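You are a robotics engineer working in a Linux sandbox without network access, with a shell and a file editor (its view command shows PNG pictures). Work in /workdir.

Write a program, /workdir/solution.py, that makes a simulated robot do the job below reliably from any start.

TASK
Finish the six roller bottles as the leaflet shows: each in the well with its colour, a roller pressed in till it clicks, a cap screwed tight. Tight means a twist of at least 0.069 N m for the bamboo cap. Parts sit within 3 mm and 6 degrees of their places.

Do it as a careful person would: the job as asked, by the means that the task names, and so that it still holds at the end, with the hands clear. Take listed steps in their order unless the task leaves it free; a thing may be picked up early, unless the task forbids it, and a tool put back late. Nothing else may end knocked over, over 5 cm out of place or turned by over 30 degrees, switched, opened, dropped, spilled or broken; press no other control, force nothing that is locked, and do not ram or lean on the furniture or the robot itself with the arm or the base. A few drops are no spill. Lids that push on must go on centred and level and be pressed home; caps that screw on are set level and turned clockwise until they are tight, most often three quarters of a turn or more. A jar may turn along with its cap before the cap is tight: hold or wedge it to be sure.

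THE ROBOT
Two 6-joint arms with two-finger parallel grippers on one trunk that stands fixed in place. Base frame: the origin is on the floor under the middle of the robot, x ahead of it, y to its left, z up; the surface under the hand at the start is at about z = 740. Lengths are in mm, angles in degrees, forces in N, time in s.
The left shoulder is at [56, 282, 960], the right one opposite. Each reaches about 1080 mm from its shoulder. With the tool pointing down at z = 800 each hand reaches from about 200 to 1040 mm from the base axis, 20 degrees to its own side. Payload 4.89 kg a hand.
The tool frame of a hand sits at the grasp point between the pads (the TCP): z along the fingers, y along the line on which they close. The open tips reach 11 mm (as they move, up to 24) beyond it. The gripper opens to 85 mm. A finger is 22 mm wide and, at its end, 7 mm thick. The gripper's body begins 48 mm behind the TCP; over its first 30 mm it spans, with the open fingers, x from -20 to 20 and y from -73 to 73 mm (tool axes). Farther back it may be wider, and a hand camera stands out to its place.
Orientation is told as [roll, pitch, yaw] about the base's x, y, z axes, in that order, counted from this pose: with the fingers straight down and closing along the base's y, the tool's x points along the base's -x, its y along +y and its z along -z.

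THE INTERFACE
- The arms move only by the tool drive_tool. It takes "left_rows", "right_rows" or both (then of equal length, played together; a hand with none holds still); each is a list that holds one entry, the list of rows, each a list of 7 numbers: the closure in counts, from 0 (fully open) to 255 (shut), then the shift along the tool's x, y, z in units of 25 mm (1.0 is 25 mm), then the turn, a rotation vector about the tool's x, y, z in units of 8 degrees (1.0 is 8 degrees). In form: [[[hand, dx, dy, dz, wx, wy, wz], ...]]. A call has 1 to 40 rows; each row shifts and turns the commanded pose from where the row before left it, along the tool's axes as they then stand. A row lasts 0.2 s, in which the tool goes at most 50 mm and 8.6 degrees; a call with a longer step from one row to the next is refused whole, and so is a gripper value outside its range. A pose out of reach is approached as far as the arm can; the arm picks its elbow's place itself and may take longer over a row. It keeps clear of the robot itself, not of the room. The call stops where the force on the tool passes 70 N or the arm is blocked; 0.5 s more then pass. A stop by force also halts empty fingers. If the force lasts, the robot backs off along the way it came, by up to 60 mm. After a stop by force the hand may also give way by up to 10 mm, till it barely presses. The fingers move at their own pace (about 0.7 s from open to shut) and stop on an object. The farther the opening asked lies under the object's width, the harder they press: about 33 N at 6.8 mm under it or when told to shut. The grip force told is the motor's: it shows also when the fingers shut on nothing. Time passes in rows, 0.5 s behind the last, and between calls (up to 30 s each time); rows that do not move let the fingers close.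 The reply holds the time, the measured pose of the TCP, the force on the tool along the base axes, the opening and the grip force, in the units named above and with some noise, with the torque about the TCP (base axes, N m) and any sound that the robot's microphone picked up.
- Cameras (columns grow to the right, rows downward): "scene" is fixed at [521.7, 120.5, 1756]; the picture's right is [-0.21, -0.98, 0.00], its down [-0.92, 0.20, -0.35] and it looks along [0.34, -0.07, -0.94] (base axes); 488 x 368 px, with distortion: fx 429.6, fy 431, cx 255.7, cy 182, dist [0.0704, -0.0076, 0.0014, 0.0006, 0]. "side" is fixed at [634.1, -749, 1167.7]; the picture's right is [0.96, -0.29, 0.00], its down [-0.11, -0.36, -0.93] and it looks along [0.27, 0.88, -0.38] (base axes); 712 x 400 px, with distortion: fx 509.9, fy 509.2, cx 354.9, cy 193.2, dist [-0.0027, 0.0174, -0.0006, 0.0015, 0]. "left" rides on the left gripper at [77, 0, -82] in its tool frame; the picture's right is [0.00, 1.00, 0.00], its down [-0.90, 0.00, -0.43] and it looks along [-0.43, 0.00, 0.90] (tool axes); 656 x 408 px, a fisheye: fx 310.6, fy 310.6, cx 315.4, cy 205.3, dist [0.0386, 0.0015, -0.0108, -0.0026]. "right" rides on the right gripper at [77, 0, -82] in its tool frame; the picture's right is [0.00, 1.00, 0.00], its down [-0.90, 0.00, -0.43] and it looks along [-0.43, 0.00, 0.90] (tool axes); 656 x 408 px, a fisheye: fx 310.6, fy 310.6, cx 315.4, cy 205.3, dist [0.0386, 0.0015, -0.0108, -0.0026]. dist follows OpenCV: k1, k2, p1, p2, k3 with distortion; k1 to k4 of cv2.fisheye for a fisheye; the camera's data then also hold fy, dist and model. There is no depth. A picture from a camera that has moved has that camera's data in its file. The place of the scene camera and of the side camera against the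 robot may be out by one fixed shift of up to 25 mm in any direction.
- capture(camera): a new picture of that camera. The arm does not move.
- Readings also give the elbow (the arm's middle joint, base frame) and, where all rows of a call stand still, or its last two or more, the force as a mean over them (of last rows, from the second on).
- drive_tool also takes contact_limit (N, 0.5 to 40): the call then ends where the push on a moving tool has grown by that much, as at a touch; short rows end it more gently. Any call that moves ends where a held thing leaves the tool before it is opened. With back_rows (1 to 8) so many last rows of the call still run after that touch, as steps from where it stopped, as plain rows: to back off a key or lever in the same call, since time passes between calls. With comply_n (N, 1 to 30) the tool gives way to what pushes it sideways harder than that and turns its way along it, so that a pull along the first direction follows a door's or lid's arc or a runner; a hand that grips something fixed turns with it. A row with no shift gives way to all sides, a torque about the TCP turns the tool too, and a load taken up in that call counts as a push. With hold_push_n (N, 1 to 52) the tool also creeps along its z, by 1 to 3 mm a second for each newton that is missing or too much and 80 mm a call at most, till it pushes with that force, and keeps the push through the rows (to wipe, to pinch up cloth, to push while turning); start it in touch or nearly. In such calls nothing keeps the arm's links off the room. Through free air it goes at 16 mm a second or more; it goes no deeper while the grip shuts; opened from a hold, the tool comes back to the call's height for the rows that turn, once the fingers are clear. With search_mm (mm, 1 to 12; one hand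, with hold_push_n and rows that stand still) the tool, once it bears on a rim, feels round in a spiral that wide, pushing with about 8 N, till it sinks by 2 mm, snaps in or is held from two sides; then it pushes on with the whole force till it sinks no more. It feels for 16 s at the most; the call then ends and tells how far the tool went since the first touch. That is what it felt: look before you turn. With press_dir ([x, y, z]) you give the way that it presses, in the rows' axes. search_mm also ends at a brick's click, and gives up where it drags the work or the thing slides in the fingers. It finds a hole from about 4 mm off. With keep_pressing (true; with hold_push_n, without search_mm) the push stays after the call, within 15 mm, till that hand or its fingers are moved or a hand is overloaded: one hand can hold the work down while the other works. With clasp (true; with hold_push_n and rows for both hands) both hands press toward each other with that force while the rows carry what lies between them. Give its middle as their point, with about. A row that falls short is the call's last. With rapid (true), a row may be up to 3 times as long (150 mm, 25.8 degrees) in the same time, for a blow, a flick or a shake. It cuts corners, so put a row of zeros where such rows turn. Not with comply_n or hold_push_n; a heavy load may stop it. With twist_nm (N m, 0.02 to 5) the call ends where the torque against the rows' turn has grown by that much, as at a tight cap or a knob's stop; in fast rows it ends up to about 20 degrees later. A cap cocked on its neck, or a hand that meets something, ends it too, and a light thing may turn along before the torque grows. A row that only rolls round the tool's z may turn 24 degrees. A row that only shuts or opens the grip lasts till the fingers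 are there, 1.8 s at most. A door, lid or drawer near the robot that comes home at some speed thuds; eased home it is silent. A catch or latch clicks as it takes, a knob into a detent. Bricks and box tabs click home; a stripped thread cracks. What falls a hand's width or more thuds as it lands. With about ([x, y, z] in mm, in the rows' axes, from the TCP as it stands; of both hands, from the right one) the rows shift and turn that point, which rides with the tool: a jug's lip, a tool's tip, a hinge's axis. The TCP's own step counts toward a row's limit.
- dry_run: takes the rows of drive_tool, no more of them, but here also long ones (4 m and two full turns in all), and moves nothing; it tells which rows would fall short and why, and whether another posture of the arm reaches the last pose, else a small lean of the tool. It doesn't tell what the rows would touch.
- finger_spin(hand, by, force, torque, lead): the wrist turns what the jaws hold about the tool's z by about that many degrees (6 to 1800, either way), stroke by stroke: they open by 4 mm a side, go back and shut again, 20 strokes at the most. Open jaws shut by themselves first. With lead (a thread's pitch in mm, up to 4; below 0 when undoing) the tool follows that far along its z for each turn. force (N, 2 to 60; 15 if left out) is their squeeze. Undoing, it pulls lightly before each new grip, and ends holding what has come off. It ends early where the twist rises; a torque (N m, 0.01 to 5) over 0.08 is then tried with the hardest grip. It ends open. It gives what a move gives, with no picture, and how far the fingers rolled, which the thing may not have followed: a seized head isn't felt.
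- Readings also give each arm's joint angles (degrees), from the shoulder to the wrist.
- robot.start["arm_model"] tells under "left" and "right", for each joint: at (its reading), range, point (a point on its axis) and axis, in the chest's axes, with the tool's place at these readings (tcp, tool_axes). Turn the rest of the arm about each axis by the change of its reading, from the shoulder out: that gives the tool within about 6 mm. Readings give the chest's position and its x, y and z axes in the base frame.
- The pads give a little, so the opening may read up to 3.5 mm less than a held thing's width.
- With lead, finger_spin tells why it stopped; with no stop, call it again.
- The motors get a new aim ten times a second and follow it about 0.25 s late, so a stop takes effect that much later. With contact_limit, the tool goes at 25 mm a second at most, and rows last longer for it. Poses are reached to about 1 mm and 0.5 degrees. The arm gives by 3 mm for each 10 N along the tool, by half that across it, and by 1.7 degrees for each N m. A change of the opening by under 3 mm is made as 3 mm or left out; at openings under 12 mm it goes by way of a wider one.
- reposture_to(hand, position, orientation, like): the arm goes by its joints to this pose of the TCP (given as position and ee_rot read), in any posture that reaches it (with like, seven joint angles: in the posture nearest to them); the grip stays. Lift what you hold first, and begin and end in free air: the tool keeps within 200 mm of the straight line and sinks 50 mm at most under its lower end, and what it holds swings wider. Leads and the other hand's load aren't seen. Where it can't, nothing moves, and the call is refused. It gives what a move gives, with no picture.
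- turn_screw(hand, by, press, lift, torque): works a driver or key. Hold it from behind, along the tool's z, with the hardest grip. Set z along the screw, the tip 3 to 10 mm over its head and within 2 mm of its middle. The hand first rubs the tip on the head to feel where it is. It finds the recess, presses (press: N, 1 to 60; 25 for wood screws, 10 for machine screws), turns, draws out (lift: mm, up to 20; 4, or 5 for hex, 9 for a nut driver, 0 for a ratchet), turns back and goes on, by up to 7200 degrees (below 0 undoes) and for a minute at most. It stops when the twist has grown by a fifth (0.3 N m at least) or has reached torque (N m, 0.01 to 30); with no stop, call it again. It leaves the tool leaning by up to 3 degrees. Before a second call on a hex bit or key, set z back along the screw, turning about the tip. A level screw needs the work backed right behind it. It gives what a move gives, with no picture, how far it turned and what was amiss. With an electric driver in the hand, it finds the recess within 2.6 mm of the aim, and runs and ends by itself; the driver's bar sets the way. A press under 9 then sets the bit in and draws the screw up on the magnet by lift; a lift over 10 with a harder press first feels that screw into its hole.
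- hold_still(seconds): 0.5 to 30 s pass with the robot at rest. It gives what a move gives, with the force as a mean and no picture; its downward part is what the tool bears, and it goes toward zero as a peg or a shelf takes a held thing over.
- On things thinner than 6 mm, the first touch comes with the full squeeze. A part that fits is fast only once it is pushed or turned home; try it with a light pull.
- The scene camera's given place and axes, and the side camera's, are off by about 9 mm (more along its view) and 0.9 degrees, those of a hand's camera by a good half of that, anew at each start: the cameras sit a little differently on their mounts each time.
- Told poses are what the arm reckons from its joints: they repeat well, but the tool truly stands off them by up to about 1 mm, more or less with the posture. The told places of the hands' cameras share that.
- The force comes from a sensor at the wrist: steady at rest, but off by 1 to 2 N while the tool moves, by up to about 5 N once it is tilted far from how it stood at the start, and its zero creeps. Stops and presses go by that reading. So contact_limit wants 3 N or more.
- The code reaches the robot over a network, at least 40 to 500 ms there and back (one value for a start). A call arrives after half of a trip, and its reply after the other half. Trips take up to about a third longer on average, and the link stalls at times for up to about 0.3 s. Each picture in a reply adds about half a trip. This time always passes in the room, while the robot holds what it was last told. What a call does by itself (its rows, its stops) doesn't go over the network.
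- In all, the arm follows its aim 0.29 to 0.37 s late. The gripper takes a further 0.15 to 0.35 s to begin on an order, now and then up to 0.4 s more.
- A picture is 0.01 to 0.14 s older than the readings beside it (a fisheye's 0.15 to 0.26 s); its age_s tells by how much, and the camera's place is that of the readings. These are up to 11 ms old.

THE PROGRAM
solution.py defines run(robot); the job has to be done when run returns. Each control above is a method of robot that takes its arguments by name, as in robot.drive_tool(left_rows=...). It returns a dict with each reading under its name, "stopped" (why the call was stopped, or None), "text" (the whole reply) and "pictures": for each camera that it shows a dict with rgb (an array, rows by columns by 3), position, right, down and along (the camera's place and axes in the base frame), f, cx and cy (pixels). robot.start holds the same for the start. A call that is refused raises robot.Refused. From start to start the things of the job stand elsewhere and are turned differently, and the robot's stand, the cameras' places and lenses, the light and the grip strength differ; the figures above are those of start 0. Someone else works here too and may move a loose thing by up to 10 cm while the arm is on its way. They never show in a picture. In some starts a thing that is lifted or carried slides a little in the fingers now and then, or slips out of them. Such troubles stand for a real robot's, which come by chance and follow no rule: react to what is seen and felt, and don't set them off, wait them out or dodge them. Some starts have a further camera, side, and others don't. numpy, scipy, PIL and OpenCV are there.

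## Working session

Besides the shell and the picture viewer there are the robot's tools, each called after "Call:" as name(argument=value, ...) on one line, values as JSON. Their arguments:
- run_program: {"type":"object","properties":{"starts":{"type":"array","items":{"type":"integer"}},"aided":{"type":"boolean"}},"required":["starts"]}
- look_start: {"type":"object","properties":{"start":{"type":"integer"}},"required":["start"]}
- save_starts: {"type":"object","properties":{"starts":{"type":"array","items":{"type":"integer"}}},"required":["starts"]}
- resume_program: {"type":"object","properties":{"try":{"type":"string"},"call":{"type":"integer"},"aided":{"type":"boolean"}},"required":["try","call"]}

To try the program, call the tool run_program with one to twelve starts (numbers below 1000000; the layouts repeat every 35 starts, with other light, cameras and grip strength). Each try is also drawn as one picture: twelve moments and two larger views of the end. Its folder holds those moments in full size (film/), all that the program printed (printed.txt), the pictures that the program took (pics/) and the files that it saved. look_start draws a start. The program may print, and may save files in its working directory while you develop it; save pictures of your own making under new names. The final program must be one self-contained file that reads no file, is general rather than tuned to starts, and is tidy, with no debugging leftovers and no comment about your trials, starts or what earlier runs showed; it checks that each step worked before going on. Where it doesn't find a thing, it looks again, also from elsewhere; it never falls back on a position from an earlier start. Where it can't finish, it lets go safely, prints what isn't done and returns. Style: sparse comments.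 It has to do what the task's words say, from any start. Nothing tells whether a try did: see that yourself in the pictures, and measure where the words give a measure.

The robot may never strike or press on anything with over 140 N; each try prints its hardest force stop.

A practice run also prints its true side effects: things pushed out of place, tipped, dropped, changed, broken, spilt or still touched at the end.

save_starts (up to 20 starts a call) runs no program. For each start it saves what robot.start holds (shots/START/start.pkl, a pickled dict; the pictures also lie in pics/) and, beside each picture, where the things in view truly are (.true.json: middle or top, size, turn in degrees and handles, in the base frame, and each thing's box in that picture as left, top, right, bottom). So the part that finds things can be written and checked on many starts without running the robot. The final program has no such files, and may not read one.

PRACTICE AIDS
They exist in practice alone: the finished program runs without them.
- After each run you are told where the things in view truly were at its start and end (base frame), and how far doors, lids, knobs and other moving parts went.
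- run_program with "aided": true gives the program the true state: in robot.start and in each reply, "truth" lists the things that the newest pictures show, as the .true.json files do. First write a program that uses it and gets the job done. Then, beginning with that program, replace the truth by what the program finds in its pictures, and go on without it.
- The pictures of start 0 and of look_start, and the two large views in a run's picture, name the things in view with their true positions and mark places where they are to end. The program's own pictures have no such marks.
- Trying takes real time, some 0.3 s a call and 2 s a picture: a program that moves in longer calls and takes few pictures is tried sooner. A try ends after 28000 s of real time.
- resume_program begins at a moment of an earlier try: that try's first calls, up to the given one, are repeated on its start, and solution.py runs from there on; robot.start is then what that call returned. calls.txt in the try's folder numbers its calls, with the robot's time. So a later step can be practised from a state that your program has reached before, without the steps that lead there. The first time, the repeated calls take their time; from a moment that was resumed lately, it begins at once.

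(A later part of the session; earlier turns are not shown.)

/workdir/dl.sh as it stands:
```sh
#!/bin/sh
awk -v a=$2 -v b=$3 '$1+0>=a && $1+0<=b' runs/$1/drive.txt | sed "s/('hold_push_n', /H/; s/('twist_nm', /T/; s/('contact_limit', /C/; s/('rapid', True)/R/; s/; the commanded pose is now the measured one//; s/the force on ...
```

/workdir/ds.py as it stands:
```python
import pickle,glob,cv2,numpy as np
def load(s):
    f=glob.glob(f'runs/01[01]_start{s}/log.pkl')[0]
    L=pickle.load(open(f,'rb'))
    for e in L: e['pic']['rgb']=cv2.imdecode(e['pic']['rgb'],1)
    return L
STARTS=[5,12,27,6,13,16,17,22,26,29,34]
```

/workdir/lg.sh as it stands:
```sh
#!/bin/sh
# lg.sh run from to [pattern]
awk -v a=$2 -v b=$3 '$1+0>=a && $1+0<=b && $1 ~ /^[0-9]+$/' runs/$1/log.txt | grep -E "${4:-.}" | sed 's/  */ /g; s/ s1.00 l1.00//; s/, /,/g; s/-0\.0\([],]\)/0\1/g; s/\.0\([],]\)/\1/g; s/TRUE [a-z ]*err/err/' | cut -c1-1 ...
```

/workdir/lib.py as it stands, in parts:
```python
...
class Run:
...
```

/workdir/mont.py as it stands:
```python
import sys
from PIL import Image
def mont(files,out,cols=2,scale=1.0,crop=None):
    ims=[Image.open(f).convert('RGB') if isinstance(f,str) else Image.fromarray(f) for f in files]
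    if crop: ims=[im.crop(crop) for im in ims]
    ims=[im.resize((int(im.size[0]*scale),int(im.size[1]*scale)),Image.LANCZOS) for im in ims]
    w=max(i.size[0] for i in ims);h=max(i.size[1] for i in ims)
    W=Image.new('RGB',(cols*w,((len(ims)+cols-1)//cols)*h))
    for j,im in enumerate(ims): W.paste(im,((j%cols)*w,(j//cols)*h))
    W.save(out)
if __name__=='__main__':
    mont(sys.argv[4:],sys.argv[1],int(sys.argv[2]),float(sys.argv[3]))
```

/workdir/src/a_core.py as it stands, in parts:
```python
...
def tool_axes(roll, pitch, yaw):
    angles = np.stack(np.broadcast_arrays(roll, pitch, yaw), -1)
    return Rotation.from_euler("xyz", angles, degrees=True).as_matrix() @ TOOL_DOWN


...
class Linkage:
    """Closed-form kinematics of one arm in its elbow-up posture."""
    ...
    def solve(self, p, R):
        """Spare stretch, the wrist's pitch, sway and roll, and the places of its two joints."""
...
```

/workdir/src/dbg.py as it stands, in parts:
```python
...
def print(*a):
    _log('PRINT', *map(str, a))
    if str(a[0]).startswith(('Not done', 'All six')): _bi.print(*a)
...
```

```bash
cd /workdir && cat src/h_plan.py src/dbg.py
```

```text
# ---------------------------------------------------------------- planning

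WRIST_UNDERSIDE = slab(0, 0, -55, 52, 52, 17)


def box_points(xs, ys, zs):
    return grid(*[np.linspace(low, high, int((high - low) / 13) + 2) for low, high in (xs, ys, zs)])


@cache
def hand_points(width):
    """Points on the hand in its tool frame, and how each moves as the fingers part."""
    sections = finger_sections(width)[::-1]
    finger = []
    for z in np.append(sections[:, 0], np.arange(-62, sections[-3, 0] - 3, 9)):
        inner, outer, half = (np.interp(z, sections[:, 0], column) for column in sections.T[1:])
        finger.append(grid(np.linspace(-half, half, 5), np.linspace(inner, outer, int((outer - inner) / 14) + 2), [z]))
    fingers = np.concatenate(finger + [points * [1, -1, 1] for points in finger])
    body = np.concatenate([box_points((-20, 20), (-20, 20), (-43, -42)), box_points((-22, 22), (-72, 72), (-98, -86)),
                           box_points((36, 103), (-20, 20), (-120, -81)), box_points((-60, -30), (-20, 20), (-124, -81))]
                          + [42 * heading(np.arange(0, 360, 20.0)) - UP * z for z in (95, 115, 140, 170)])
    return np.concatenate([fingers, body]), np.concatenate([np.sign(fingers) * [0, 1, 0], 0 * body])


def gaps(relief, arm, p, R, points):
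    """How far hand and wrist stay above each layer of the relief, for each pose."""
    wrist = (arm.links.solve(p, R)[2][:, :, None] + WRIST_UNDERSIDE).reshape(len(p), -1, 3)
    world = np.concatenate([p[:, None] + points @ np.swapaxes(R, 1, 2), wrist], 1)
    return (world[..., 2:].astype(np.float32) - relief[cells(world)]).min(1)


def comfort(arm, p, R):
    """A merit that falls as the arm nears the end of its reach or of its wrist's range."""
    spare, angles, _ = arm.links.solve(p, R)
    reached = arm.links.reaches(p, R) & arm.links.reaches(p + 40 * UP, R)
    return np.where(reached, np.interp(spare, [4, 25], [-0.5, 0]) - norm(angles / [70, 60, 220]) ** 4 / 2, -100)


def viewpoint(relief, arm, target, direction, distance, roll=None):
    """A pose from which the hand's camera sees the target from about that direction."""
    count = 3000
    toward = unit(unit(direction) + RNG.normal(size=(count, 3)) * RNG.uniform(0, 0.8, (count, 1)) ** 2)
    bearing = unit(RNG.uniform([-0.2, -0.25, 1], [0.2, -0.08, 1], (count, 3))) @ CAMERA_AXES.T
    R = turn(toward * RNG.uniform(-180, 180, (count, 1))) @ align(bearing, -toward)
    stretch = RNG.uniform(0, 0.8, count) ** 2
    eyes = target + distance * (1 + stretch[:, None]) * toward
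    p = eyes - R @ CAMERA_AT
    angles, now = arm.links.solve(p, R)[1], arm.links.solve(*arm.aim)[1]
    cost = angle(toward, direction) / 5 + 6 * stretch + norm(angles[:, :2]) / 50
    cost += np.abs(angles[:, 2] - now[2]) / 100 if roll is None else np.abs(angles[:, 2] - roll) / 20
    cost += 100 * ~(arm.links.reaches(p, R, 12) & (R[:, 2, 2] < -0.55))
    best = np.argsort(cost)[:400]
    cost = cost[best] + 100 * (gaps(relief, arm, p[best], R[best], arm.points())[:, 3] < 25)
    cost += 5 * ~in_sight(relief[..., 0], target, eyes[best])
    if cost.min() > 100:
        raise Setback("there is no place to look from")
    return p[best[cost.argmin()]], R[best[cost.argmin()]]


def route(relief, arm, p, R):
    """Stops that lead to a pose within the arm's reach and over everything on the table."""
    start, best = arm.aim, (-np.inf, None)
    for rise, back in (None, 0), (0, 0), (30, 20), (70, 20), (50, 70), (130, 50), (70, 150), (180, 150), (180, 280):
        stops = [(p, R)]
        if rise is not None:
            top = max(start[0][2], p[2]) + rise
            stops = [(at_height(q - back * unit(q - arm.links.base), top), Q) for q, Q in (start, (p, R))] + stops
        ps, Rs = map(np.array, zip(*arm.path(start, stops, 20, 8)))
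        if arm.links.solve(ps, Rs)[0][1:].min() > 2:
            room = gaps(relief, arm, ps, Rs, arm.points())[:, 3]
            spare = room.min() - min(18, room[0] - 1, room[-1] - 1)
            if spare >= 0:
                return stops
            best = max(best, (spare, stops), key=lambda option: option[0])
    if best[0] < -12:
        raise Setback("there is no free way")
    return best[1]


Grasp = namedtuple("Grasp", "merit arm p R opening bite direct")


def plan_grasp(relief, arm, part, by_ends, shunned=()):
    """The best way to take a part by its sides or its ends; a direct grasp can also mount it."""
    kind = part.kind
    width = 2 * (kind.half if by_ends else kind.radius)
    points, parting = hand_points(width)
    stations = np.linspace(*kind.grip, 28)[:, None]
    base = azimuth(part.axis) + 90 * by_ends

    def inside(spots):
        return np.minimum(11 - np.abs(spots[..., 0]), tip(width) - spots[..., 2])

    def lay_out(q):
        yaw, pitch, station, aside, depth, gap = q.T
        skew = (yaw + 90) % 180 - 90
        R = tool_axes(0, pitch.clip(-58, 58), base + yaw - skew.clip(-10, 10))
        axis, gap = part.axis @ R, gap.clip(1.5, 6)
        across = np.abs(axis[:, 1]).clip(0, 1)
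        along = np.sqrt(1 - across ** 2)
        opening = 2 * (kind.half * across + kind.radius * along + gap)
        centre = (np.stack([aside, 0 * yaw, tip(width) - depth], 1) - station[:, None] * axis) * [1, 0, 1]
        p = part.centre - (R @ centre[..., None])[..., 0]
        room = gaps(relief, arm, p, R, points + parting * (opening - width)[:, None, None] / 2)
        lift = (1.3 - room[:, :1]).clip(0)
        p, centre, room = p + lift * UP, centre - lift * R[:, 2], room + lift

        depths = inside(centre[:, None] + stations * axis[:, None] * (not by_ends))
        bite, span = depths.max(1), (depths / 2).clip(0, 1).mean(1) * np.ptp(kind.grip)
        slant = np.degrees(np.arctan2(axis[:, 0], -axis[:, 2]))
        foot = centre[:, None] + kind.bare[0] * axis[:, None]
        foot = foot + np.linspace(-1, 1, 21)[:, None] * kind.bare[1] * np.cross(axis, [0, 1, 0])[:, None]
        lack = np.sum(np.clip([(np.abs(slant) - 51) / 8, 10 * across - 1, 2.5 - bite, 3 - span / 2, inside(foot).max(1)], 0, None), 0)
        direct = lack == 0
        merit = (np.interp(bite, [-30, -3, -2, 1.5, 4, 9], [-30, -6, -2, 2, 3, 3.3])
                 + np.interp(span, [0, 9, 22], [0, 0.6, 1]) * (not by_ends)
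                 + direct * np.interp(slant, [-51, -45, 0, 45, 51], [1.3, 1.5, 1.8, 1.8, 1.6])
                 + np.interp(gap, [1.5, 3, 6], [0, 1, 1.4])
                 + np.interp(room[:, 1], [-3, 0], [0, 1.2]) + np.interp(room[:, 2], [-30, -10, 0], [0, 0.4, 0.7])
                 - 3 * (along if by_ends else across) - np.abs(pitch) / 150 + comfort(arm, p, R)
                 - 20 * (centre[:, 2] - kind.half * np.abs(axis[:, 2]) < -22) - 20 * (opening > OPEN)
                 - 2 * ((np.abs(slant) > 140) & (not by_ends)))
        for failed in shunned:
            merit -= 2 * (norm(turn_between(failed, R)) < 25)
        return lack, merit, p, R, opening, bite, direct

    def search(pull):
        def score(q):
            lack, merit, *_ = lay_out(q)
            return merit - pull * lack

        count, upright = 500, abs(part.axis[2]) > 0.95
        yaws = 180 * RNG.integers(0, 2, count) + RNG.uniform(-1, 1, count) ** (1 if upright else 3) * (90 if upright else 45)
        starts = np.column_stack([yaws, RNG.uniform([-58, kind.grip[0], -8, 2, 1], [58, kind.grip[1], 8, 12, 7], (count, 5))])
        return climb(score, starts[np.argsort(-score(starts))[:6]], [12, 12, 5, 5, 4, 2.5], 12, 16)[0][0]

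    options = lay_out(np.array([search(pull) for pull in (0, 0 if by_ends else 2)]))[1:]
    merit, *rest = max(zip(*options), key=lambda option: option[0])
    return Grasp(merit, arm, *rest)


def plan_release(relief, arm, held, place, rise, yaws=None):
    """The tool pose that brings a held part's centre to a place, its axis rising by so many degrees."""
    pitches = np.arange(-56, 56.1, 0.25)
    rises = 90 - angle(tool_axes(0, pitches, 0) @ held.axis, UP)
    pitch = pitches[np.argmin(np.abs(rises - rise) + 0.01 * np.abs(pitches))]
    R = tool_axes(0, pitch, np.arange(0, 360, 7.5) if yaws is None else yaws)
    p = place - R @ held.centre
    room = gaps(relief, arm, p, R, hand_points(round(arm.width()) + 9)[0])
    merit = comfort(arm, p, R) + room.clip(-10, 2) @ [0.3, 0.2, 0.05, 0.02]
    if merit.max() < -50:
        raise Setback("the place is out of reach")
    return p[merit.argmax()], R[merit.argmax()]


def free_room(relief):
    return cv2.distanceTransform((relief[..., 0] == TABLE).astype(np.uint8), cv2.DIST_L2, 3)


def spare_spot(relief, arm):
    spots = grid(np.arange(560, 720, 10), arm.side * np.arange(-100, 500, 10), [TABLE])
    merit = free_room(relief)[cells(spots)].clip(0, 100) - 0.08 * norm(spots - [610, arm.side * 270, TABLE])
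    return spots[merit.argmax()]


def work_place(relief, block):
    """Free table, crosswise in front of the robot, where both hands reach every well."""
    poses = grid(np.arange(560, 670, 10), np.arange(-60, 130, 10), [90 if wrap(block.yaw) > 0 else -90])
    room = free_room(relief)[cells(placed(poses, slab(0, 0, 0, *BLOCK_HALF, 10)))].min(1)
    best = poses[np.argmax(room.clip(0, 70) - 0.1 * norm(poses[:, :2] - [620, 60]))]
    return Frame(at_height(best, 0), best[2])


def plan_block_grasp(reliefs, arm, frames, stations):
    """The best hold across the block for taking it through the frames: merit, arm and tool poses."""
    options = grid(stations, np.arange(-50, 51, 5), [0, 180], [4, 10])
    R = tool_axes(0, options[:, 1], options[:, 2])
    tips = options[:, :1] * [1, 0, 0] + UP * (TABLE + options[:, 3:] + 11 * np.abs(R[:, 2, :1]))
    p = tips - tip(2 * BLOCK_HALF[1]) * R[..., 2]
    merits = []
    for frame, relief in zip(frames, reliefs):
        pose = frame.world(p), frame.axes @ R
        merits.append(comfort(arm, *pose) + gaps(relief, arm, *pose, hand_points(70)[0]).clip(-5, 1) @ [2, 0.3, 0.2, 0.05])
    merit = np.min(merits, 0) - np.abs(options) @ [0.01, 0.01, 0, 0.05]
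    best = merit.argmax()
    return merit[best], arm, [(frame.world(p[best]), frame.axes @ R[best]) for frame in frames]


def plan_slide(relief, block, home):
    """Frames along which the block slides over free table to its home, or close to it."""
    room, outline = free_room(relief), slab(0, 0, 0, *BLOCK_HALF, 12)
    start = np.array([*block.origin[:2], block.yaw])
    goal = np.array([*home.origin[:2], block.yaw + wrap(home.yaw - block.yaw)])
    steps = np.linspace(0, 1, 13)[:, None]

    def way(q):
        via, end = q[:, None, :3], goal + q[:, None, 3:]
        return np.concatenate([start + steps * (via - start), via + steps[1:] * (end - via)], 1)

    def merit(q):
        poses = way(q)
        free = room[cells(placed(poses.reshape(-1, 3), outline))].min(1).reshape(len(q), -1)
        length = norm(np.diff(poses, axis=1) * [1, 1, 2]).sum(1)
        return (free.min(1).clip(0, 12) + 0.5 * free.clip(0, 25).mean(1) - 0.5 * norm(q[:, 3:] * [1, 1, 2])
                - 0.01 * length - (550 - q[:, 0]).clip(0))

    vias = grid(np.arange(560, 760, 30), goal[1] + np.arange(-80, 81, 20), np.linspace(start[2], goal[2], 4))
    starts = np.hstack([vias, 0 * vias])
    best, _ = climb(merit, starts[np.argsort(-merit(starts))[:4]], [20, 20, 10, 5, 5, 2], tries=25)
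    return [Frame(at_height(pose, 0), pose[2]) for pose in way(best[:1])[0]]


# ---- development logging (not part of the final program)
import pickle as _pk, time as _tm, traceback as _tb, builtins as _bi
_LOG = open('log.txt', 'w', buffering=1); _VF = open('views.pkl', 'wb'); _ST = dict(calls=0, views=0, depth=0, t=0, truth=None)
def _f(x):
    if isinstance(x, Part): return f"<{x.kind.name} {_f(x.centre)} ax{np.round(x.axis, 2).tolist()} s{x.score:.2f} l{x.lead:.2f}>"
    if isinstance(x, Kind): return x.name
    if isinstance(x, Arm): return x.name
    if isinstance(x, View): return f"v{x.n}"
    if isinstance(x, Frame): return f"F({x.origin[0]:.1f},{x.origin[1]:.1f},{x.yaw:.1f})"
    if isinstance(x, Grasp): return f"G(m{x.merit:.1f} {x.arm.name} {_f(x.p)} {_f(x.R)} o{x.opening:.0f} b{x.bite:.1f} d{int(x.direct)})"
    if isinstance(x, np.ndarray) and x.shape == (3, 3): return 'R' + str(np.round(Rotation.from_matrix(x @ TOOL_DOWN).as_euler('xyz', degrees=True)).astype(int).tolist()).replace(' ', '')
    if isinstance(x, np.ndarray): return str(np.round(x.astype(float), 1).tolist()).replace(' ', '') if x.size < 12 else 'arr'
    if isinstance(x, (list, tuple)): return '[' + ','.join(map(_f, x)) + ']' if len(x) < 25 else 'list'
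    if isinstance(x, (float, np.floating)): return f"{x:.2f}"
    return str(x)
def _log(*a): _LOG.write(f"{_ST['calls']:4d} " + ' ' * _ST['depth'] + ' '.join(x if isinstance(x, str) else _f(x) for x in a) + '\n')
def _wrap(owner, name, after=None, enter=True):
    fn = getattr(owner, name) if owner else globals()[name]
    def w(*a, **k):
        if enter: _log(name, *a[bool(owner):])
        _ST['depth'] += 1
        try: r = fn(*a, **k)
        except Setback as e:
            if not getattr(e, 'seen', 0): e.seen = 1; _log('!!', name, str(e))
            raise
        finally: _ST['depth'] -= 1
        if after: _log(' =' + name, *after(r, *a))
        return r
    setattr(owner, name, w) if owner else globals().__setitem__(name, w)
def _near(c):
    T = [t for t in _ST['truth'] or [] if t['name'] != 'bottle block']
    if not T: return ''
    t = min(T, key=lambda t: norm(c - t['centre'])); return f"TRUE {t['name']} err{_f(c - t['centre'])} tilt{t['tilt']}" if norm(c - t['centre']) < 25 else ''
def _blk(f):
    T = [t for t in _ST['truth'] or [] if t['name'] == 'bottle block']
    return f"err{_f((f.origin - T[0]['centre'])[:2])}" if T and f else ''
def print(*a):
    _log('PRINT', *map(str, a))
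    if str(a[0]).startswith(('Not done', 'All six')): _bi.print(*a)
def _picture(self):
    r = self.robot.capture(camera=self.name); pic = dict(r['pictures'][self.name]); v = View(pic, self)
    _ST['calls'] += 1; v.n = _ST['views']; _ST['views'] += 1; _ST['truth'] = r.get('truth')
    pic['rgb'] = None; sc = _ST['job'].scene
    _pk.dump(dict(call=_ST['calls'], arm=self.name, pose=self.pose(), width=self.width(), pic=pic, truth=r.get('truth'), mount=self.mount,
        held=self.held and (self.held.kind.name, self.held.centre, self.held.axis), block=sc.block and (sc.block.origin, sc.block.yaw),
        fix={k.name: (f.origin, f.yaw) for k, f in sc.fixtures.items()}, seated=[[k.name for k in s] for s in sc.seated],
        parts=[(p.kind.name, p.centre, p.axis, p.score, p.lead) for p in sc.parts]), _VF); _VF.flush()
    return v
Arm.picture = _picture
_DL = open('drive.txt', 'w', buffering=1)
class _Robot:
    def __init__(s, r): s.r = r
    def __getattr__(s, n): return getattr(s.r, n)
    def drive_tool(s, **k):
        _ST['calls'] += 1; r = s.r.drive_tool(**k); h = 'left' if 'left_rows' in k else 'right'
        _DL.write(f"{_ST['calls']} t{r['time']} {h[0]} n{len(k[h + '_rows'][0])} {[(a, b) for a, b in k.items() if 'rows' not in a and 'dir' not in a]} " + ' '.join(str(np.array(r[f'{h}_{x}']).tolist()).replace(' ', '') for x in ('position', 'ee_rot', 'force', 'wrist_torque', 'grip_width')) + f" {r['stopped'] or ''} {r.get('heard') or ''}\n")
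        if r.get('heard'): _log('HEARD', str(r['heard']))
        if r['stopped'] and 'as was asked' not in r['stopped']: _log('STOP', r['stopped'][:110])
        a = getattr(_ST.get('job'), h, None)
        if a and a.held is not None and r.get('truth'):
            p, R = np.array(r[h + '_position']), tool_axes(*r[h + '_ee_rot']); key = a.held.kind.name.split()[0] if a.held.kind in BOTTLES else 'steel' if a.held.kind is ROLLER else 'bamboo'
            T = [((np.array(t['centre']) - p) @ R - a.held.centre, t['tilt']) for t in r['truth'] if key in t['name']]
            if T:
                d, tilt = min(T, key=lambda t: norm(t[0])); tilt -= angle(R @ a.held.axis, UP); old = _ST.get('slip')
                if norm(d) < 25 and (old is None or old[0] is not a.held or norm(old[1] - d) > 1.8 or abs(old[2] - tilt) > 3):
                    _log('INHAND' if old is None or old[0] is not a.held else 'SLIP', d, f'tilt{tilt:.0f} down', -R[2]); _ST['slip'] = a.held, d, tilt
        return r
for _n in ('overview', 'fetch', 'mount', 'seat_bottle', 'press_roller', 'screw_cap', 'bring_block', 'return_block', 'recover'): _wrap(Job, _n)
_wrap(Job, 'calibrate', lambda r, j, a: (j.scene.block, a.mount, [k.name[:2] for k in j.order]))
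_wrap(Job, 'survey', lambda r, j, a: (list(j.scene.fixtures.values()), '\n' + '\n'.join('          ' + _f(p) for p in j.scene.parts)))
_wrap(Job, 'locate_block', lambda r, j: (j.scene.block,), False)
_wrap(Job, 'inspect', lambda r, j, p: (r, f"v{_ST['views'] - 1}", _near(r.centre)))
_wrap(Job, 'pick', lambda r, j, *a: (j.arm.held, j.arm.width()))
_wrap(Job, 'set_down', lambda r, j: (r,), False)
_wrap(Job, 'check_held', lambda r, j, v: (v, j.arm.held, _near(v.tool[0] + v.tool[1] @ j.arm.held.centre)), False)
_wrap(Job, 'take_block', lambda r, j, *a: (j.arm, r[0], r[-1]), False)
_wrap(Arm, 'lower', lambda r, a, p: (p, r), False)
_wrap(Arm, 'push', lambda r, a, f: (f, a.pose()[0]), False)
_wrap(Arm, 'twist', lambda r, a: (r, a.pose()[0]), False)
_wrap(Job, 'feel', lambda r, *a: (r,), False)
_wrap(None, 'track_block', lambda r, v, *b: (v, r, _blk(r)), False)
_init = Job.__init__
def _jinit(self, robot): _init(self, robot); _ST['job'] = self
Job.__init__ = _jinit
_run = run
def run(robot):
    t, c = _tm.time(), _tm.process_time()
    try: _run(_Robot(robot))
    except Exception: _log(_tb.format_exc()); _bi.print(_tb.format_exc()[-600:])
    _log(f"real {_tm.time() - t:.0f} cpu {_tm.process_time() - c:.0f}")
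```

```bash
cd /workdir && for s in 0 5 6 12 13 16 22 27; do echo "== $s"; ./lg.sh 017_start$s 0 9999 'PRINT|STOP' | grep -v CONTACT | head -30; done
```

```text
== 0
 187 PRINT purple bottle,roller: the right arm fell short
 204 PRINT purple bottle,roller: the right arm fell short
 645 PRINT yellow bottle,cap: the cap is not where it was seen
 705 PRINT yellow bottle,cap: the cap is not tight yet
 820 PRINT orange bottle,cap: the cap could not be taken the right way round
 956 PRINT putting the block back: there is no room to take the block
 959 PRINT putting the block back: there is no room to take the block
 962 PRINT putting the block back: there is no room to take the block
 964 PRINT Not done: putting the block back
== 5
 444 PRINT purple bottle,cap: the cap could not be taken the right way round
 732 PRINT yellow bottle,cap: the cap could not be taken the right way round
 964 PRINT All six bottles are finished.
== 6
 64 PRINT getting ready: the block slipped out
 122 STOP stopped in row 6 (left hand): the arm was blocked; the commanded pose is now the measured one
 122 PRINT green bottle,seating: the left arm was stopped: stopped in row 6 (left hand): the arm was blocked; the commanded pose is now the measured one
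 128 STOP stopped in row 8 (left hand): the arm was blocked (forearm on something outside); the commanded pose is now th
 128 PRINT green bottle,seating: the left arm was stopped: stopped in row 8 (left hand): the arm was blocked (forearm on something outside); the commanded pose 
 400 PRINT purple bottle,cap: the right arm fell short
 611 PRINT green bottle,cap: the cap could not be taken the right way round
 673 PRINT green bottle,cap: the cap is not tight yet
 849 PRINT pink bottle,cap: the cap is not where it was seen
 909 PRINT pink bottle,cap: the cap is not tight yet
 963 PRINT All six bottles are finished.
== 12
 332 PRINT yellow bottle,roller: the roller is not in the fingers
 676 PRINT green bottle,cap: the cap could not be taken the right way round
 745 PRINT yellow bottle,cap: the cap is not where it was seen
 809 PRINT yellow bottle,cap: the cap is not tight yet
 921 PRINT pink bottle,cap: the right arm fell short
 929 PRINT pink bottle,cap: the right arm fell short
 953 PRINT pink bottle,cap: the cap is not where it was seen
 971 PRINT pink bottle,cap: the cap is not where it was seen
 976 PRINT pink bottle,cap: the cap is not where it was seen
1098 PRINT All six bottles are finished.
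== 13
 90 STOP stopped in row 10 (left hand): the arm was blocked (forearm on something outside); the commanded pose is now t
 90 PRINT blue bottle,seating: the left arm was stopped: stopped in row 10 (left hand): the arm was blocked (forearm on something outside); the commanded pose i
 96 STOP stopped in row 8 (left hand): the arm was blocked (forearm on something outside); the commanded pose is now th
 96 PRINT blue bottle,seating: the left arm was stopped: stopped in row 8 (left hand): the arm was blocked (forearm on something outside); the commanded pose is
 269 STOP stopped in row 8 (right hand): it sank and bears again,or is held from two sides; the commanded pose is now t
 490 PRINT purple bottle,cap: the cap could not be taken the right way round
 681 PRINT yellow bottle,cap: the cap is not where it was seen
 905 PRINT All six bottles are finished.
== 16
 107 PRINT blue bottle,seating: there is no free way
 187 PRINT blue bottle,seating: the blue bottle could not be taken the right way round
 218 STOP stopped in row 8 (left hand): it sank and bears again,or is held from two sides; the commanded pose is now th
 267 STOP stopped in row 8 (left hand): the arm was blocked; the commanded pose is now the measured one
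 267 PRINT orange bottle,seating: the left arm was stopped: stopped in row 8 (left hand): the arm was blocked; the commanded pose is now the measured one
 273 STOP stopped in row 10 (left hand): the arm was blocked (forearm on something outside); the commanded pose is now t
 273 PRINT orange bottle,seating: the left arm was stopped: stopped in row 10 (left hand): the arm was blocked (forearm on something outside); the commanded pos
 299 STOP stopped in row 5 (left hand): the held thing left the tool; the commanded pose is now the measured one
 299 PRINT orange bottle,seating: the orange bottle is not in the fingers
 317 PRINT orange bottle,seating: the orange bottle is not in the fingers
 389 PRINT purple bottle,roller: the right arm fell short
 467 PRINT purple bottle,roller: the roller could not be taken the right way round
 479 PRINT purple bottle,roller: the right arm fell short
 493 PRINT purple bottle,roller: the fingers met something beside the roller
 515 PRINT purple bottle,roller: the right arm fell short
 641 PRINT blue bottle,roller: the roller could not be taken the right way round
 679 PRINT green bottle,roller: the roller is not in the fingers
 760 PRINT green bottle,roller: the roller could not be taken the right way round
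 809 PRINT yellow bottle,roller: the roller is not where it was seen
 905 PRINT orange bottle,roller: the roller could not be taken the right way round
 971 PRINT purple bottle,cap: the right arm fell short
 985 PRINT purple bottle,cap: the fingers met something beside the cap
1022 PRINT purple bottle,cap: the right arm fell short
1039 PRINT purple bottle,cap: the fingers met something beside the cap
1061 PRINT purple bottle,cap: the right arm fell short
1075 PRINT purple bottle,cap: the fingers met something beside the cap
1095 PRINT purple bottle,cap: the cap is not in the fingers
1117 PRINT purple bottle,cap: the right arm fell short
1228 PRINT blue bottle,cap: the cap is not tight yet
1392 PRINT yellow bottle,cap: the cap is not tight yet
== 22
 292 PRINT blue bottle,roller: the roller could not be taken the right way round
 469 PRINT orange bottle,roller: the roller could not be taken the right way round
 541 PRINT orange bottle,roller: the roller could not be taken the right way round
 828 PRINT blue bottle,cap: the cap could not be taken the right way round
1243 PRINT All six bottles are finished.
== 27
 395 PRINT pink bottle,roller: the roller is not in the fingers
 422 PRINT pink bottle,roller: the roller is not where it was seen
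 439 PRINT pink bottle,roller: the roller is not where it was seen
 448 PRINT pink bottle,roller: the roller is not in the fingers
 474 PRINT pink bottle,roller: the roller is not where it was seen
 491 PRINT pink bottle,roller: the roller is not where it was seen
 508 PRINT pink bottle,roller: the roller is not where it was seen
 525 PRINT pink bottle,roller: the roller is not where it was seen
 657 PRINT blue bottle,cap: the cap could not be taken the right way round
 957 PRINT orange bottle,cap: the cap is not tight yet
1013 PRINT Not done: pink bottle,roller
```

```bash
cd /workdir && ./lg.sh 017_start6 56 135; ./dl.sh 017_start6 118 130; ./dl.sh 017_start13 86 98; ./dl.sh 017_start16 264 275
```

```text
 57 =lower [730.8,22.7,764.4] -0.65
 58 =take_block right [[730.8,22.7,764.4],R[0,-5,-26]] [[590,81.7,764.4],R[0,-5,-90]]
 62 =lower [590,81.7,763.4] 25.34
 64 !! bring_block the block slipped out
 64 PRINT getting ready: the block slipped out
 64 recover
 65 bring_block
 67 =track_block v26 None 
 67 =track_block v26 F(607.1,58.8,262.3) err[-0.9,-0.2]
 69 =track_block v27 F(606.7,59.3,262.5) err[-1.3,0.3]
 71 =track_block v28 F(607.3,59.4,262.5) err[-0.7,0.4]
 71 =locate_block F(607.3,59.4,262.5)
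 74 =lower [607.3,59.4,763.5] -0.68
 75 =take_block right [[607.3,59.4,763.5],R[0,0,83]] [[590,60,763.5],R[0,0,90]]
 78 =lower [590,60,762.5] 0.62
 80 seat_bottle 0
 80 mount 0 purple bottle
 80 fetch purple bottle
 80 inspect <purple bottle [765.6,422.9,780] ax[0,0,1] s0.42 l0.25>
 85 =inspect <purple bottle [766,422.9,780] ax[0,0,1] s0.42 l0.23> v30 err[0,-1.1,0] tilt0
 85 pick <purple bottle [766,422.9,780] ax[0,0,1] s0.42 l0.23> G(m9.4 left [766.1,422.9,798.2] R[0,0,18] o32 b10.8 d1)
 88 =lower [766.1,422.9,798.2] 0.29
 90 INHAND [-0.1,0.2,-0.5] tilt1 down [0,0,1]
 90 =pick <purple bottle [0.9,0,18.5] ax[0,0,-1]> 20.00
 92 =track_block v31 F(589.3,59.6,-90.3) err[-1.7,-0.4]
 95 =lower [598.8,159.3,793.5] 3.01
 99 =track_block v32 F(589.4,59.5,-90.4) err[-1.6,-0.5]
 99 seat_bottle 1
 99 mount 1 blue bottle
 99 fetch blue bottle
 99 inspect <blue bottle [933.3,267.8,780] ax[0,0,1] s0.33 l0.19>
 103 =inspect <blue bottle [933.7,267.6,780] ax[0,0,1] s0.41 l0.20> v34 err[-0.3,-0.4,0] tilt0
 103 pick <blue bottle [933.7,267.6,780] ax[0,0,1] s0.41 l0.20> G(m9.4 left [932.2,267.3,798.2] R[0,0,14] o32 b9.4 d1)
 106 =lower [932.2,267.3,798.2] 0.56
 108 INHAND [-0.5,-0.4,0.2] tilt-0 down [0,0,1]
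 108 =pick <blue bottle [-0.9,0,18.8] ax[0,0,-1]> 19.50
 110 =track_block v35 F(589.4,59.6,-90.3) err[-1.6,-0.4]
 113 =lower [597.3,120.3,793.8] 3.91
 117 =track_block v36 F(589.5,59.4,-90.3) err[-1.5,-0.6]
 117 seat_bottle 2
 117 mount 2 green bottle
 117 fetch green bottle
 117 inspect <green bottle [824,462.5,750] ax[0.06,1,0] s0.30 l0.10>
 121 =inspect <green bottle [824.7,462.7,750] ax[0.05,1,0] s0.28 l0.08> v38 err[-0.3,-0.3,0] tilt90
 121 pick <green bottle [824.7,462.7,750] ax[0.05,1,0] s0.28 l0.08> G(m8.3 left [825.8,482.1,766.3] R[0,-45,-93] o32 b6.1 d1)
 122 STOP stopped in row 6 (left hand): the arm was blocked; the commanded pose is now the measured one
 122 !! pick the left arm was stopped: stopped in row 6 (left hand): the arm was blocked; the commanded pose is now the measured one
 122 PRINT green bottle,seating: the left arm was stopped: stopped in row 6 (left hand): the arm was blocked; the commanded pose is now the measured one
 122 recover
 123 seat_bottle 2
 123 mount 2 green bottle
 123 fetch green bottle
 123 inspect <green bottle [824.7,462.7,750] ax[0.05,1,0] s0.28 l0.08>
 127 =inspect <green bottle [824.3,462.5,750] ax[0.06,1,0] s0.30 l0.09> v40 err[-0.7,-0.5,0] tilt90
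 127 pick <green bottle [824.3,462.5,750] ax[0.06,1,0] s0.30 l0.09> G(m8.2 left [825.6,485.9,766.3] R[0,45,87] o32 b6.1 d1)
 128 STOP stopped in row 8 (left hand): the arm was blocked (forearm on something outside); the commanded pose is now th
 128 !! pick the left arm was stopped: stopped in row 8 (left hand): the arm was blocked (forearm on something outside); the commanded pose is now the measured 
 128 PRINT green bottle,seating: the left arm was stopped: stopped in row 8 (left hand): the arm was blocked (forearm on something outside); the commanded pose 
 128 recover
 129 seat_bottle 2
 129 mount 2 green bottle
 129 fetch green bottle
 129 inspect <green bottle [824.3,462.5,750] ax[0.06,1,0] s0.30 l0.09>
 133 =inspect <green bottle [824.5,462.9,750] ax[0.06,1,0] s0.28 l0.08> v42 err[-0.5,-0.1,0] tilt90
 133 pick <green bottle [824.5,462.9,750] ax[0.06,1,0] s0.28 l0.08> G(m7.5 left [825.1,473.2,765.6] R[0,0,87] o32 b8.7 d0)
118 l n9 [R] [776.4,462.0,885.4] [-3.0,-16.9,0.9] [0.6,0.4,-1.0] [-0.06,0.03,-0.03] 85.2  
120 l n6 [R] [890.8,496.6,887.7] [-0.7,18.3,48.2] [0.4,0.0,-0.7] [-0.01,0.05,-0.04] 85.2  
122 l n12 [R] [867.8,467.0,884.8] [-26.5,7.3,-7.2] [0.6,-0.5,-1.3] [0.03,0.11,-0.05] 32.0 stopped in row 6: the arm was blocked 
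123 l n3 [] [867.9,466.7,894.9] [-26.5,7.3,-7.2] [0.9,-0.9,-0.7] [0.11,0.11,-0.1] 32.0  
124 l n5 [R] [773.1,437.3,883.6] [10.7,-14.2,-24.8] [1.0,1.4,-0.9] [-0.18,0.1,-0.06] 85.2  
126 l n6 [R] [884.4,434.0,880.5] [-0.4,24.4,-50.2] [0.1,0.7,-0.3] [-0.05,0.04,0.04] 85.2  
128 l n10 [R] [843.2,469.0,828.1] [-10.3,29.2,43.7] [0.4,-1.1,-0.1] [0.18,0.05,-0.08] 31.5 stopped in row 8: the arm was blocked (forearm on something outside) 
129 l n3 [] [842.1,468.9,837.6] [-10.3,29.3,43.6] [1.0,-0.7,-1.5] [0.03,0.17,-0.11] 31.5  
130 l n5 [R] [761.8,502.0,876.0] [-15.1,-8.4,37.8] [0.7,-0.1,-0.4] [0.01,0.06,-0.04] 84.8  
86 l n3 [] [702.9,511.6,849.0] [-41.3,35.8,117.6] [-0.9,-1.7,-0.4] [0.15,-0.11,0.23] 85.2  
88 l n5 [R] [813.6,510.1,894.4] [-4.3,9.2,130.0] [-0.3,-0.2,-0.4] [0.04,-0.03,0.01] 85.2  
90 l n16 [R] [814.6,478.4,849.4] [-24.3,3.1,6.7] [-0.2,0.8,-0.3] [-0.13,0.0,0.01] 31.6 stopped in row 10: the arm was blocked (forearm on something outside) 
91 l n3 [] [814.3,478.2,859.6] [-24.3,3.1,6.7] [-0.5,0.0,-0.6] [-0.04,-0.05,0.02] 31.6  
92 l n5 [R] [764.4,479.1,884.9] [0.6,-15.9,8.9] [-0.1,-0.6,-0.2] [0.08,-0.03,0.04] 85.2  
94 l n6 [R] [890.0,436.7,884.9] [3.5,19.2,-29.8] [0.1,0.6,-0.6] [-0.07,0.04,0.03] 85.2  
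96 l n10 [R] [836.8,464.4,830.1] [-9.6,30.5,47.9] [0.2,0.7,-0.4] [-0.11,0.04,0.0] 32.0 stopped in row 8: the arm was blocked (forearm on something outside) 
97 l n3 [] [836.6,464.5,838.7] [-9.5,30.6,47.7] [-0.4,0.6,-0.9] [-0.14,-0.01,0.01] 32.0  
98 l n5 [R] [741.7,518.0,875.2] [-19.8,-7.0,54.7] [-0.1,-0.7,-0.2] [0.08,-0.02,0.02] 85.2  
265 l n7 [R] [889.0,528.9,884.2] [1.6,21.6,-44.3] [0.3,-1.1,0.5] [0.12,0.03,-0.02] 85.3  
267 l n11 [R] [833.2,560.2,884.8] [-11.8,-34.0,-81.3] [-2.4,1.7,0.5] [-0.15,-0.29,0.25] 32.0 stopped in row 8: the arm was blocked 
268 l n3 [] [833.0,560.1,894.8] [-11.8,-34.0,-81.3] [-2.3,0.9,0.1] [-0.09,-0.27,0.24] 32.0  
269 l n7 [R] [716.2,502.8,849.6] [30.9,21.5,-92.6] [1.7,-0.6,0.7] [0.06,0.22,0.06] 85.3  
271 l n5 [R] [824.6,500.6,896.6] [-10.0,9.7,-106.5] [0.3,-0.4,0.2] [0.04,0.04,-0.01] 85.3  
273 l n12 [R] [821.8,561.4,824.5] [-19.0,30.8,45.6] [-2.3,1.7,0.3] [-0.17,-0.27,0.26] 32.5 stopped in row 10: the arm was blocked (forearm on something outside) 
274 l n3 [] [821.1,561.5,833.2] [-18.9,30.8,45.5] [-2.4,1.2,-0.1] [-0.15,-0.28,0.23] 32.5  
275 l n5 [R] [758.6,593.0,877.9] [-16.7,-9.5,41.6] [0.7,0.2,1.1] [0.02,0.12,-0.03] 84.8  
```

```bash
cd /workdir && cat lib.py && cat > t30.py <<'E'
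from lib import *
L=Linkage(1)
for s,p,r in [(6,[867.8,467.0,884.8],[-26.5,7.3,-7.2]),(6,[843.2,469.0,828.1],[-10.3,29.2,43.7]),(13,[814.6,478.4,849.4],[-24.3,3.1,6.7]),(13,[836.8,464.4,830.1],[-9.6,30.5,47.9]),(16,[833.2,560.2,884.8],[-11.8,-34.0,-81.3]),(16,[821.8,561.4,824.5],[-19.0,30.8,45.6])]:
    sp,a,j=L.solve(np.array(p),tool_axes(*r)); print(s,round(sp),a.round(),j.round().tolist())
for s in (6,13,16,0,5,12,22,27):
    r=Run(f'017_start{s}'); print(s, r.E[30]['fix'])
E
python t30.py; ls runs/017_start6 runs/017_start6/film; ls shots/6/pics
```

```text
import glob,time,pickle,sys
for f in sorted(glob.glob('/workdir/src/[a-k]_*.py')): exec(compile(open(f).read(),f,'exec'))
from ds import *
from mont import mont
class FakeArm:
    def __init__(s,name): s.name=name; s.mount=np.zeros(6)
    def pose(s): return s._p
    def width(s): return s._w
def mkviews(s,mounts=None):
    L=load(s); A={h:FakeArm(h) for h in ('left','right')}; V=[]
    if mounts:
        for h in A: A[h].mount=mounts[h]
    for e in L:
        a=A[e['arm']]; a._p=e['pose']; a._w=e['width']; v=View(e['pic'],a); v.raw=e['pic']['rgb']; v.truth=e['truth']; V.append(v)
    return V,A
def rectify(v,frame,xs,ys,z,img=None):
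    P=frame.world(grid(xs,ys,[z])).reshape(len(xs),len(ys),3)
    return sample(v.raw if img is None else img,v.project(P))
def draw(v,part,size=72,scale=2,txt=None):
    k=part.kind; tw=unit(v.eye-part.centre); sd=unit(np.cross(part.axis,tw)); B=np.stack([np.cross(sd,part.axis),sd,part.axis])
    pts=outline_table(k.profile)[int(round(angle(part.axis,tw)/4))][0]@B+part.centre
    c=v.project(part.centre); im=cv2.resize(cv2.getRectSubPix(v.raw,(size,size),tuple(map(float,c))),None,fx=scale,fy=scale,interpolation=cv2.INTER_CUBIC)
    f=lambda P:tuple(((v.project(P)-c)*scale+(size*scale-1)/2).round().astype(int).tolist())
    for p in pts: cv2.circle(im,f(p),1,(255,0,0),-1)
    cv2.circle(im,f(part.centre+part.axis*k.half),2,(0,200,0),-1)
    if txt: cv2.putText(im,txt,(1,11),0,.38,(0,0,255))
    return im
np.set_printoptions(suppress=True,linewidth=200)
from PIL import Image
KINDS={k.name:k for k in BOTTLES+[ROLLER,CAP]}; FIX={k.name:k for k in (LEFT_TRAY,RIGHT_TRAY,LEAFLET)}
class Run:
    def __init__(s,name):
        s.name=name; s.E=[]; f=open(f'/workdir/runs/{name}/views.pkl','rb')
        while True:
            try: s.E.append(pickle.load(f))
            except EOFError: break
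        s.files=sorted([x for x in glob.glob(f'/workdir/runs/{name}/pics/*.png') if '/000_' not in x],key=lambda x:int(x.split('/')[-1].split('_')[0]))[-len(s.E):]
    def view(s,n,mount=None):
        e=s.E[n]; a=FakeArm(e['arm']); a.mount=e['mount'] if mount is None else mount; a._p=e['pose']; a._w=e['width']
        pic=dict(e['pic']); pic['rgb']=np.array(Image.open(s.files[n]).convert('RGB')); v=View(pic,a); v.raw=pic['rgb']; v.truth=e['truth']; v.n=n; return v
    def scene(s,n):
        e=s.E[n]; sc=Scene(); sc.set_fixtures({FIX[k]:Frame(*v) for k,v in e['fix'].items()}); sc.block=Frame(*e['block'])
        sc.seated=[[KINDS[k] for k in w] for w in e['seated']]; sc.parts=[Part(KINDS[p[0]],*p[1:]) for p in e['parts']]; return sc
6 41 [-19. -20.  28.] [[909.0, 571.0, 1100.0], [819.0, 540.0, 1132.0], [775.0, 666.0, 1132.0]]
6 58 [-23. -21. -22.] [[897.0, 581.0, 1036.0], [811.0, 549.0, 1075.0], [765.0, 675.0, 1075.0]]
13 144 [-10. -23.  16.] [[815.0, 579.0, 1070.0], [723.0, 542.0, 1086.0], [673.0, 666.0, 1086.0]]
13 67 [-23. -22. -26.] [[888.0, 581.0, 1036.0], [802.0, 550.0, 1075.0], [756.0, 675.0, 1075.0]]
16 52 [-25. -27. 119.] [[862.0, 699.0, 1081.0], [782.0, 656.0, 1123.0], [719.0, 774.0, 1123.0]]
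16 76 [-24. -27. -16.] [[847.0, 700.0, 1021.0], [768.0, 656.0, 1062.0], [703.0, 774.0, 1062.0]]
6 {'left tray': (array([825.66392708, 302.69790373,   0.        ]), -3.541114283473818), 'leaflet': (array([980.20172322,  10.547786  ,   0.        ]), -0.1504586578758791), 'right tray': (array([ 815.40598736, -269.17641177,    0.        ]), 0.5945240048109918)}
13 {'left tray': (array([840.64398414, 298.39972461,   0.        ]), -4.285495454218916), 'leaflet': (array([1014.01260677,   63.061824  ,    0.        ]), 1.766344549793873), 'right tray': (array([ 865.16688281, -269.44076902,    0.        ]), 0.6262380064176258)}
16 {'left tray': (array([809.8199885 , 401.62211624,   0.        ]), -2.5856489764316843), 'leaflet': (array([981.19976554, 109.38194864,   0.        ]), -0.3311751430035975), 'right tray': (array([ 815.14028464, -170.09574438,    0.        ]), -0.0955355179919733)}
0 {'left tray': (array([875.44341273, 394.69736831,   0.        ]), 0.7536270068683972), 'leaflet': (array([1022.98933846,   81.26159704,    0.        ]), 0.796068584753852), 'right tray': (array([ 870.49422889, -169.53057919,    0.        ]), -3.446176597054997)}
5 {'left tray': (array([876.65386201, 285.79671711,   0.        ]), -5.69832777285993), 'leaflet': (array([1031.78956944,   -9.64192126,    0.        ]), 0.3734934216582327), 'right tray': (array([ 865.04509215, -270.03900027,    0.        ]), 0.05876065439005373)}
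12 {'left tray': (array([749.32820197, 454.84085925,   0.        ]), -3.5133385808014257), 'leaflet': (array([965.07233299, 222.07185377,   0.        ]), 2.0222646742128085), 'right tray': (array([815.16961932, -70.45231336,   0.        ]), -0.05681393847497237)}
22 {'left tray': (array([815.04950757, 390.10666066,   0.        ]), -0.17817830310525581), 'leaflet': (array([979.10645922, 109.80343371,   0.        ]), 0.07347434221561044), 'right tray': (array([ 814.75525336, -168.93621492,    0.        ]), 0.609556008405278)}
27 {'left tray': (array([816.02315063, 388.79887102,   0.        ]), -0.09888688576940696), 'leaflet': (array([972.63117682,  78.1093438 ,   0.        ]), -0.17172622524206554), 'right tray': (array([ 814.69512858, -170.41051379,    0.        ]), -0.14701439012413442)}
runs/017_start6:
calls.txt
drive.txt
film
film.png
log.txt
pics
printed.txt
solution.py
views.pkl

runs/017_start6/film:
00_0s.png
01_63s.png
02_106s.png
03_180s.png
04_284s.png
05_445s.png
06_615s.png
07_847s.png
08_1043s.png
09_1285s.png
10_1502s.png
11_1827s.png
000_left.json
000_left.png
000_left.true.json
000_right.json
000_right.png
000_right.true.json
000_scene.json
000_scene.png
000_scene.true.json
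000_side.json
000_side.png
000_side.true.json
```

```bash
cd /workdir && python mont.py v/a.png 2 1 shots/6/pics/000_side.png shots/16/pics/000_side.png runs/017_start6/film/04_284s.png runs/017_start16/film/04*.png 2>&1 | tail -3
```

```text
(no output)
```

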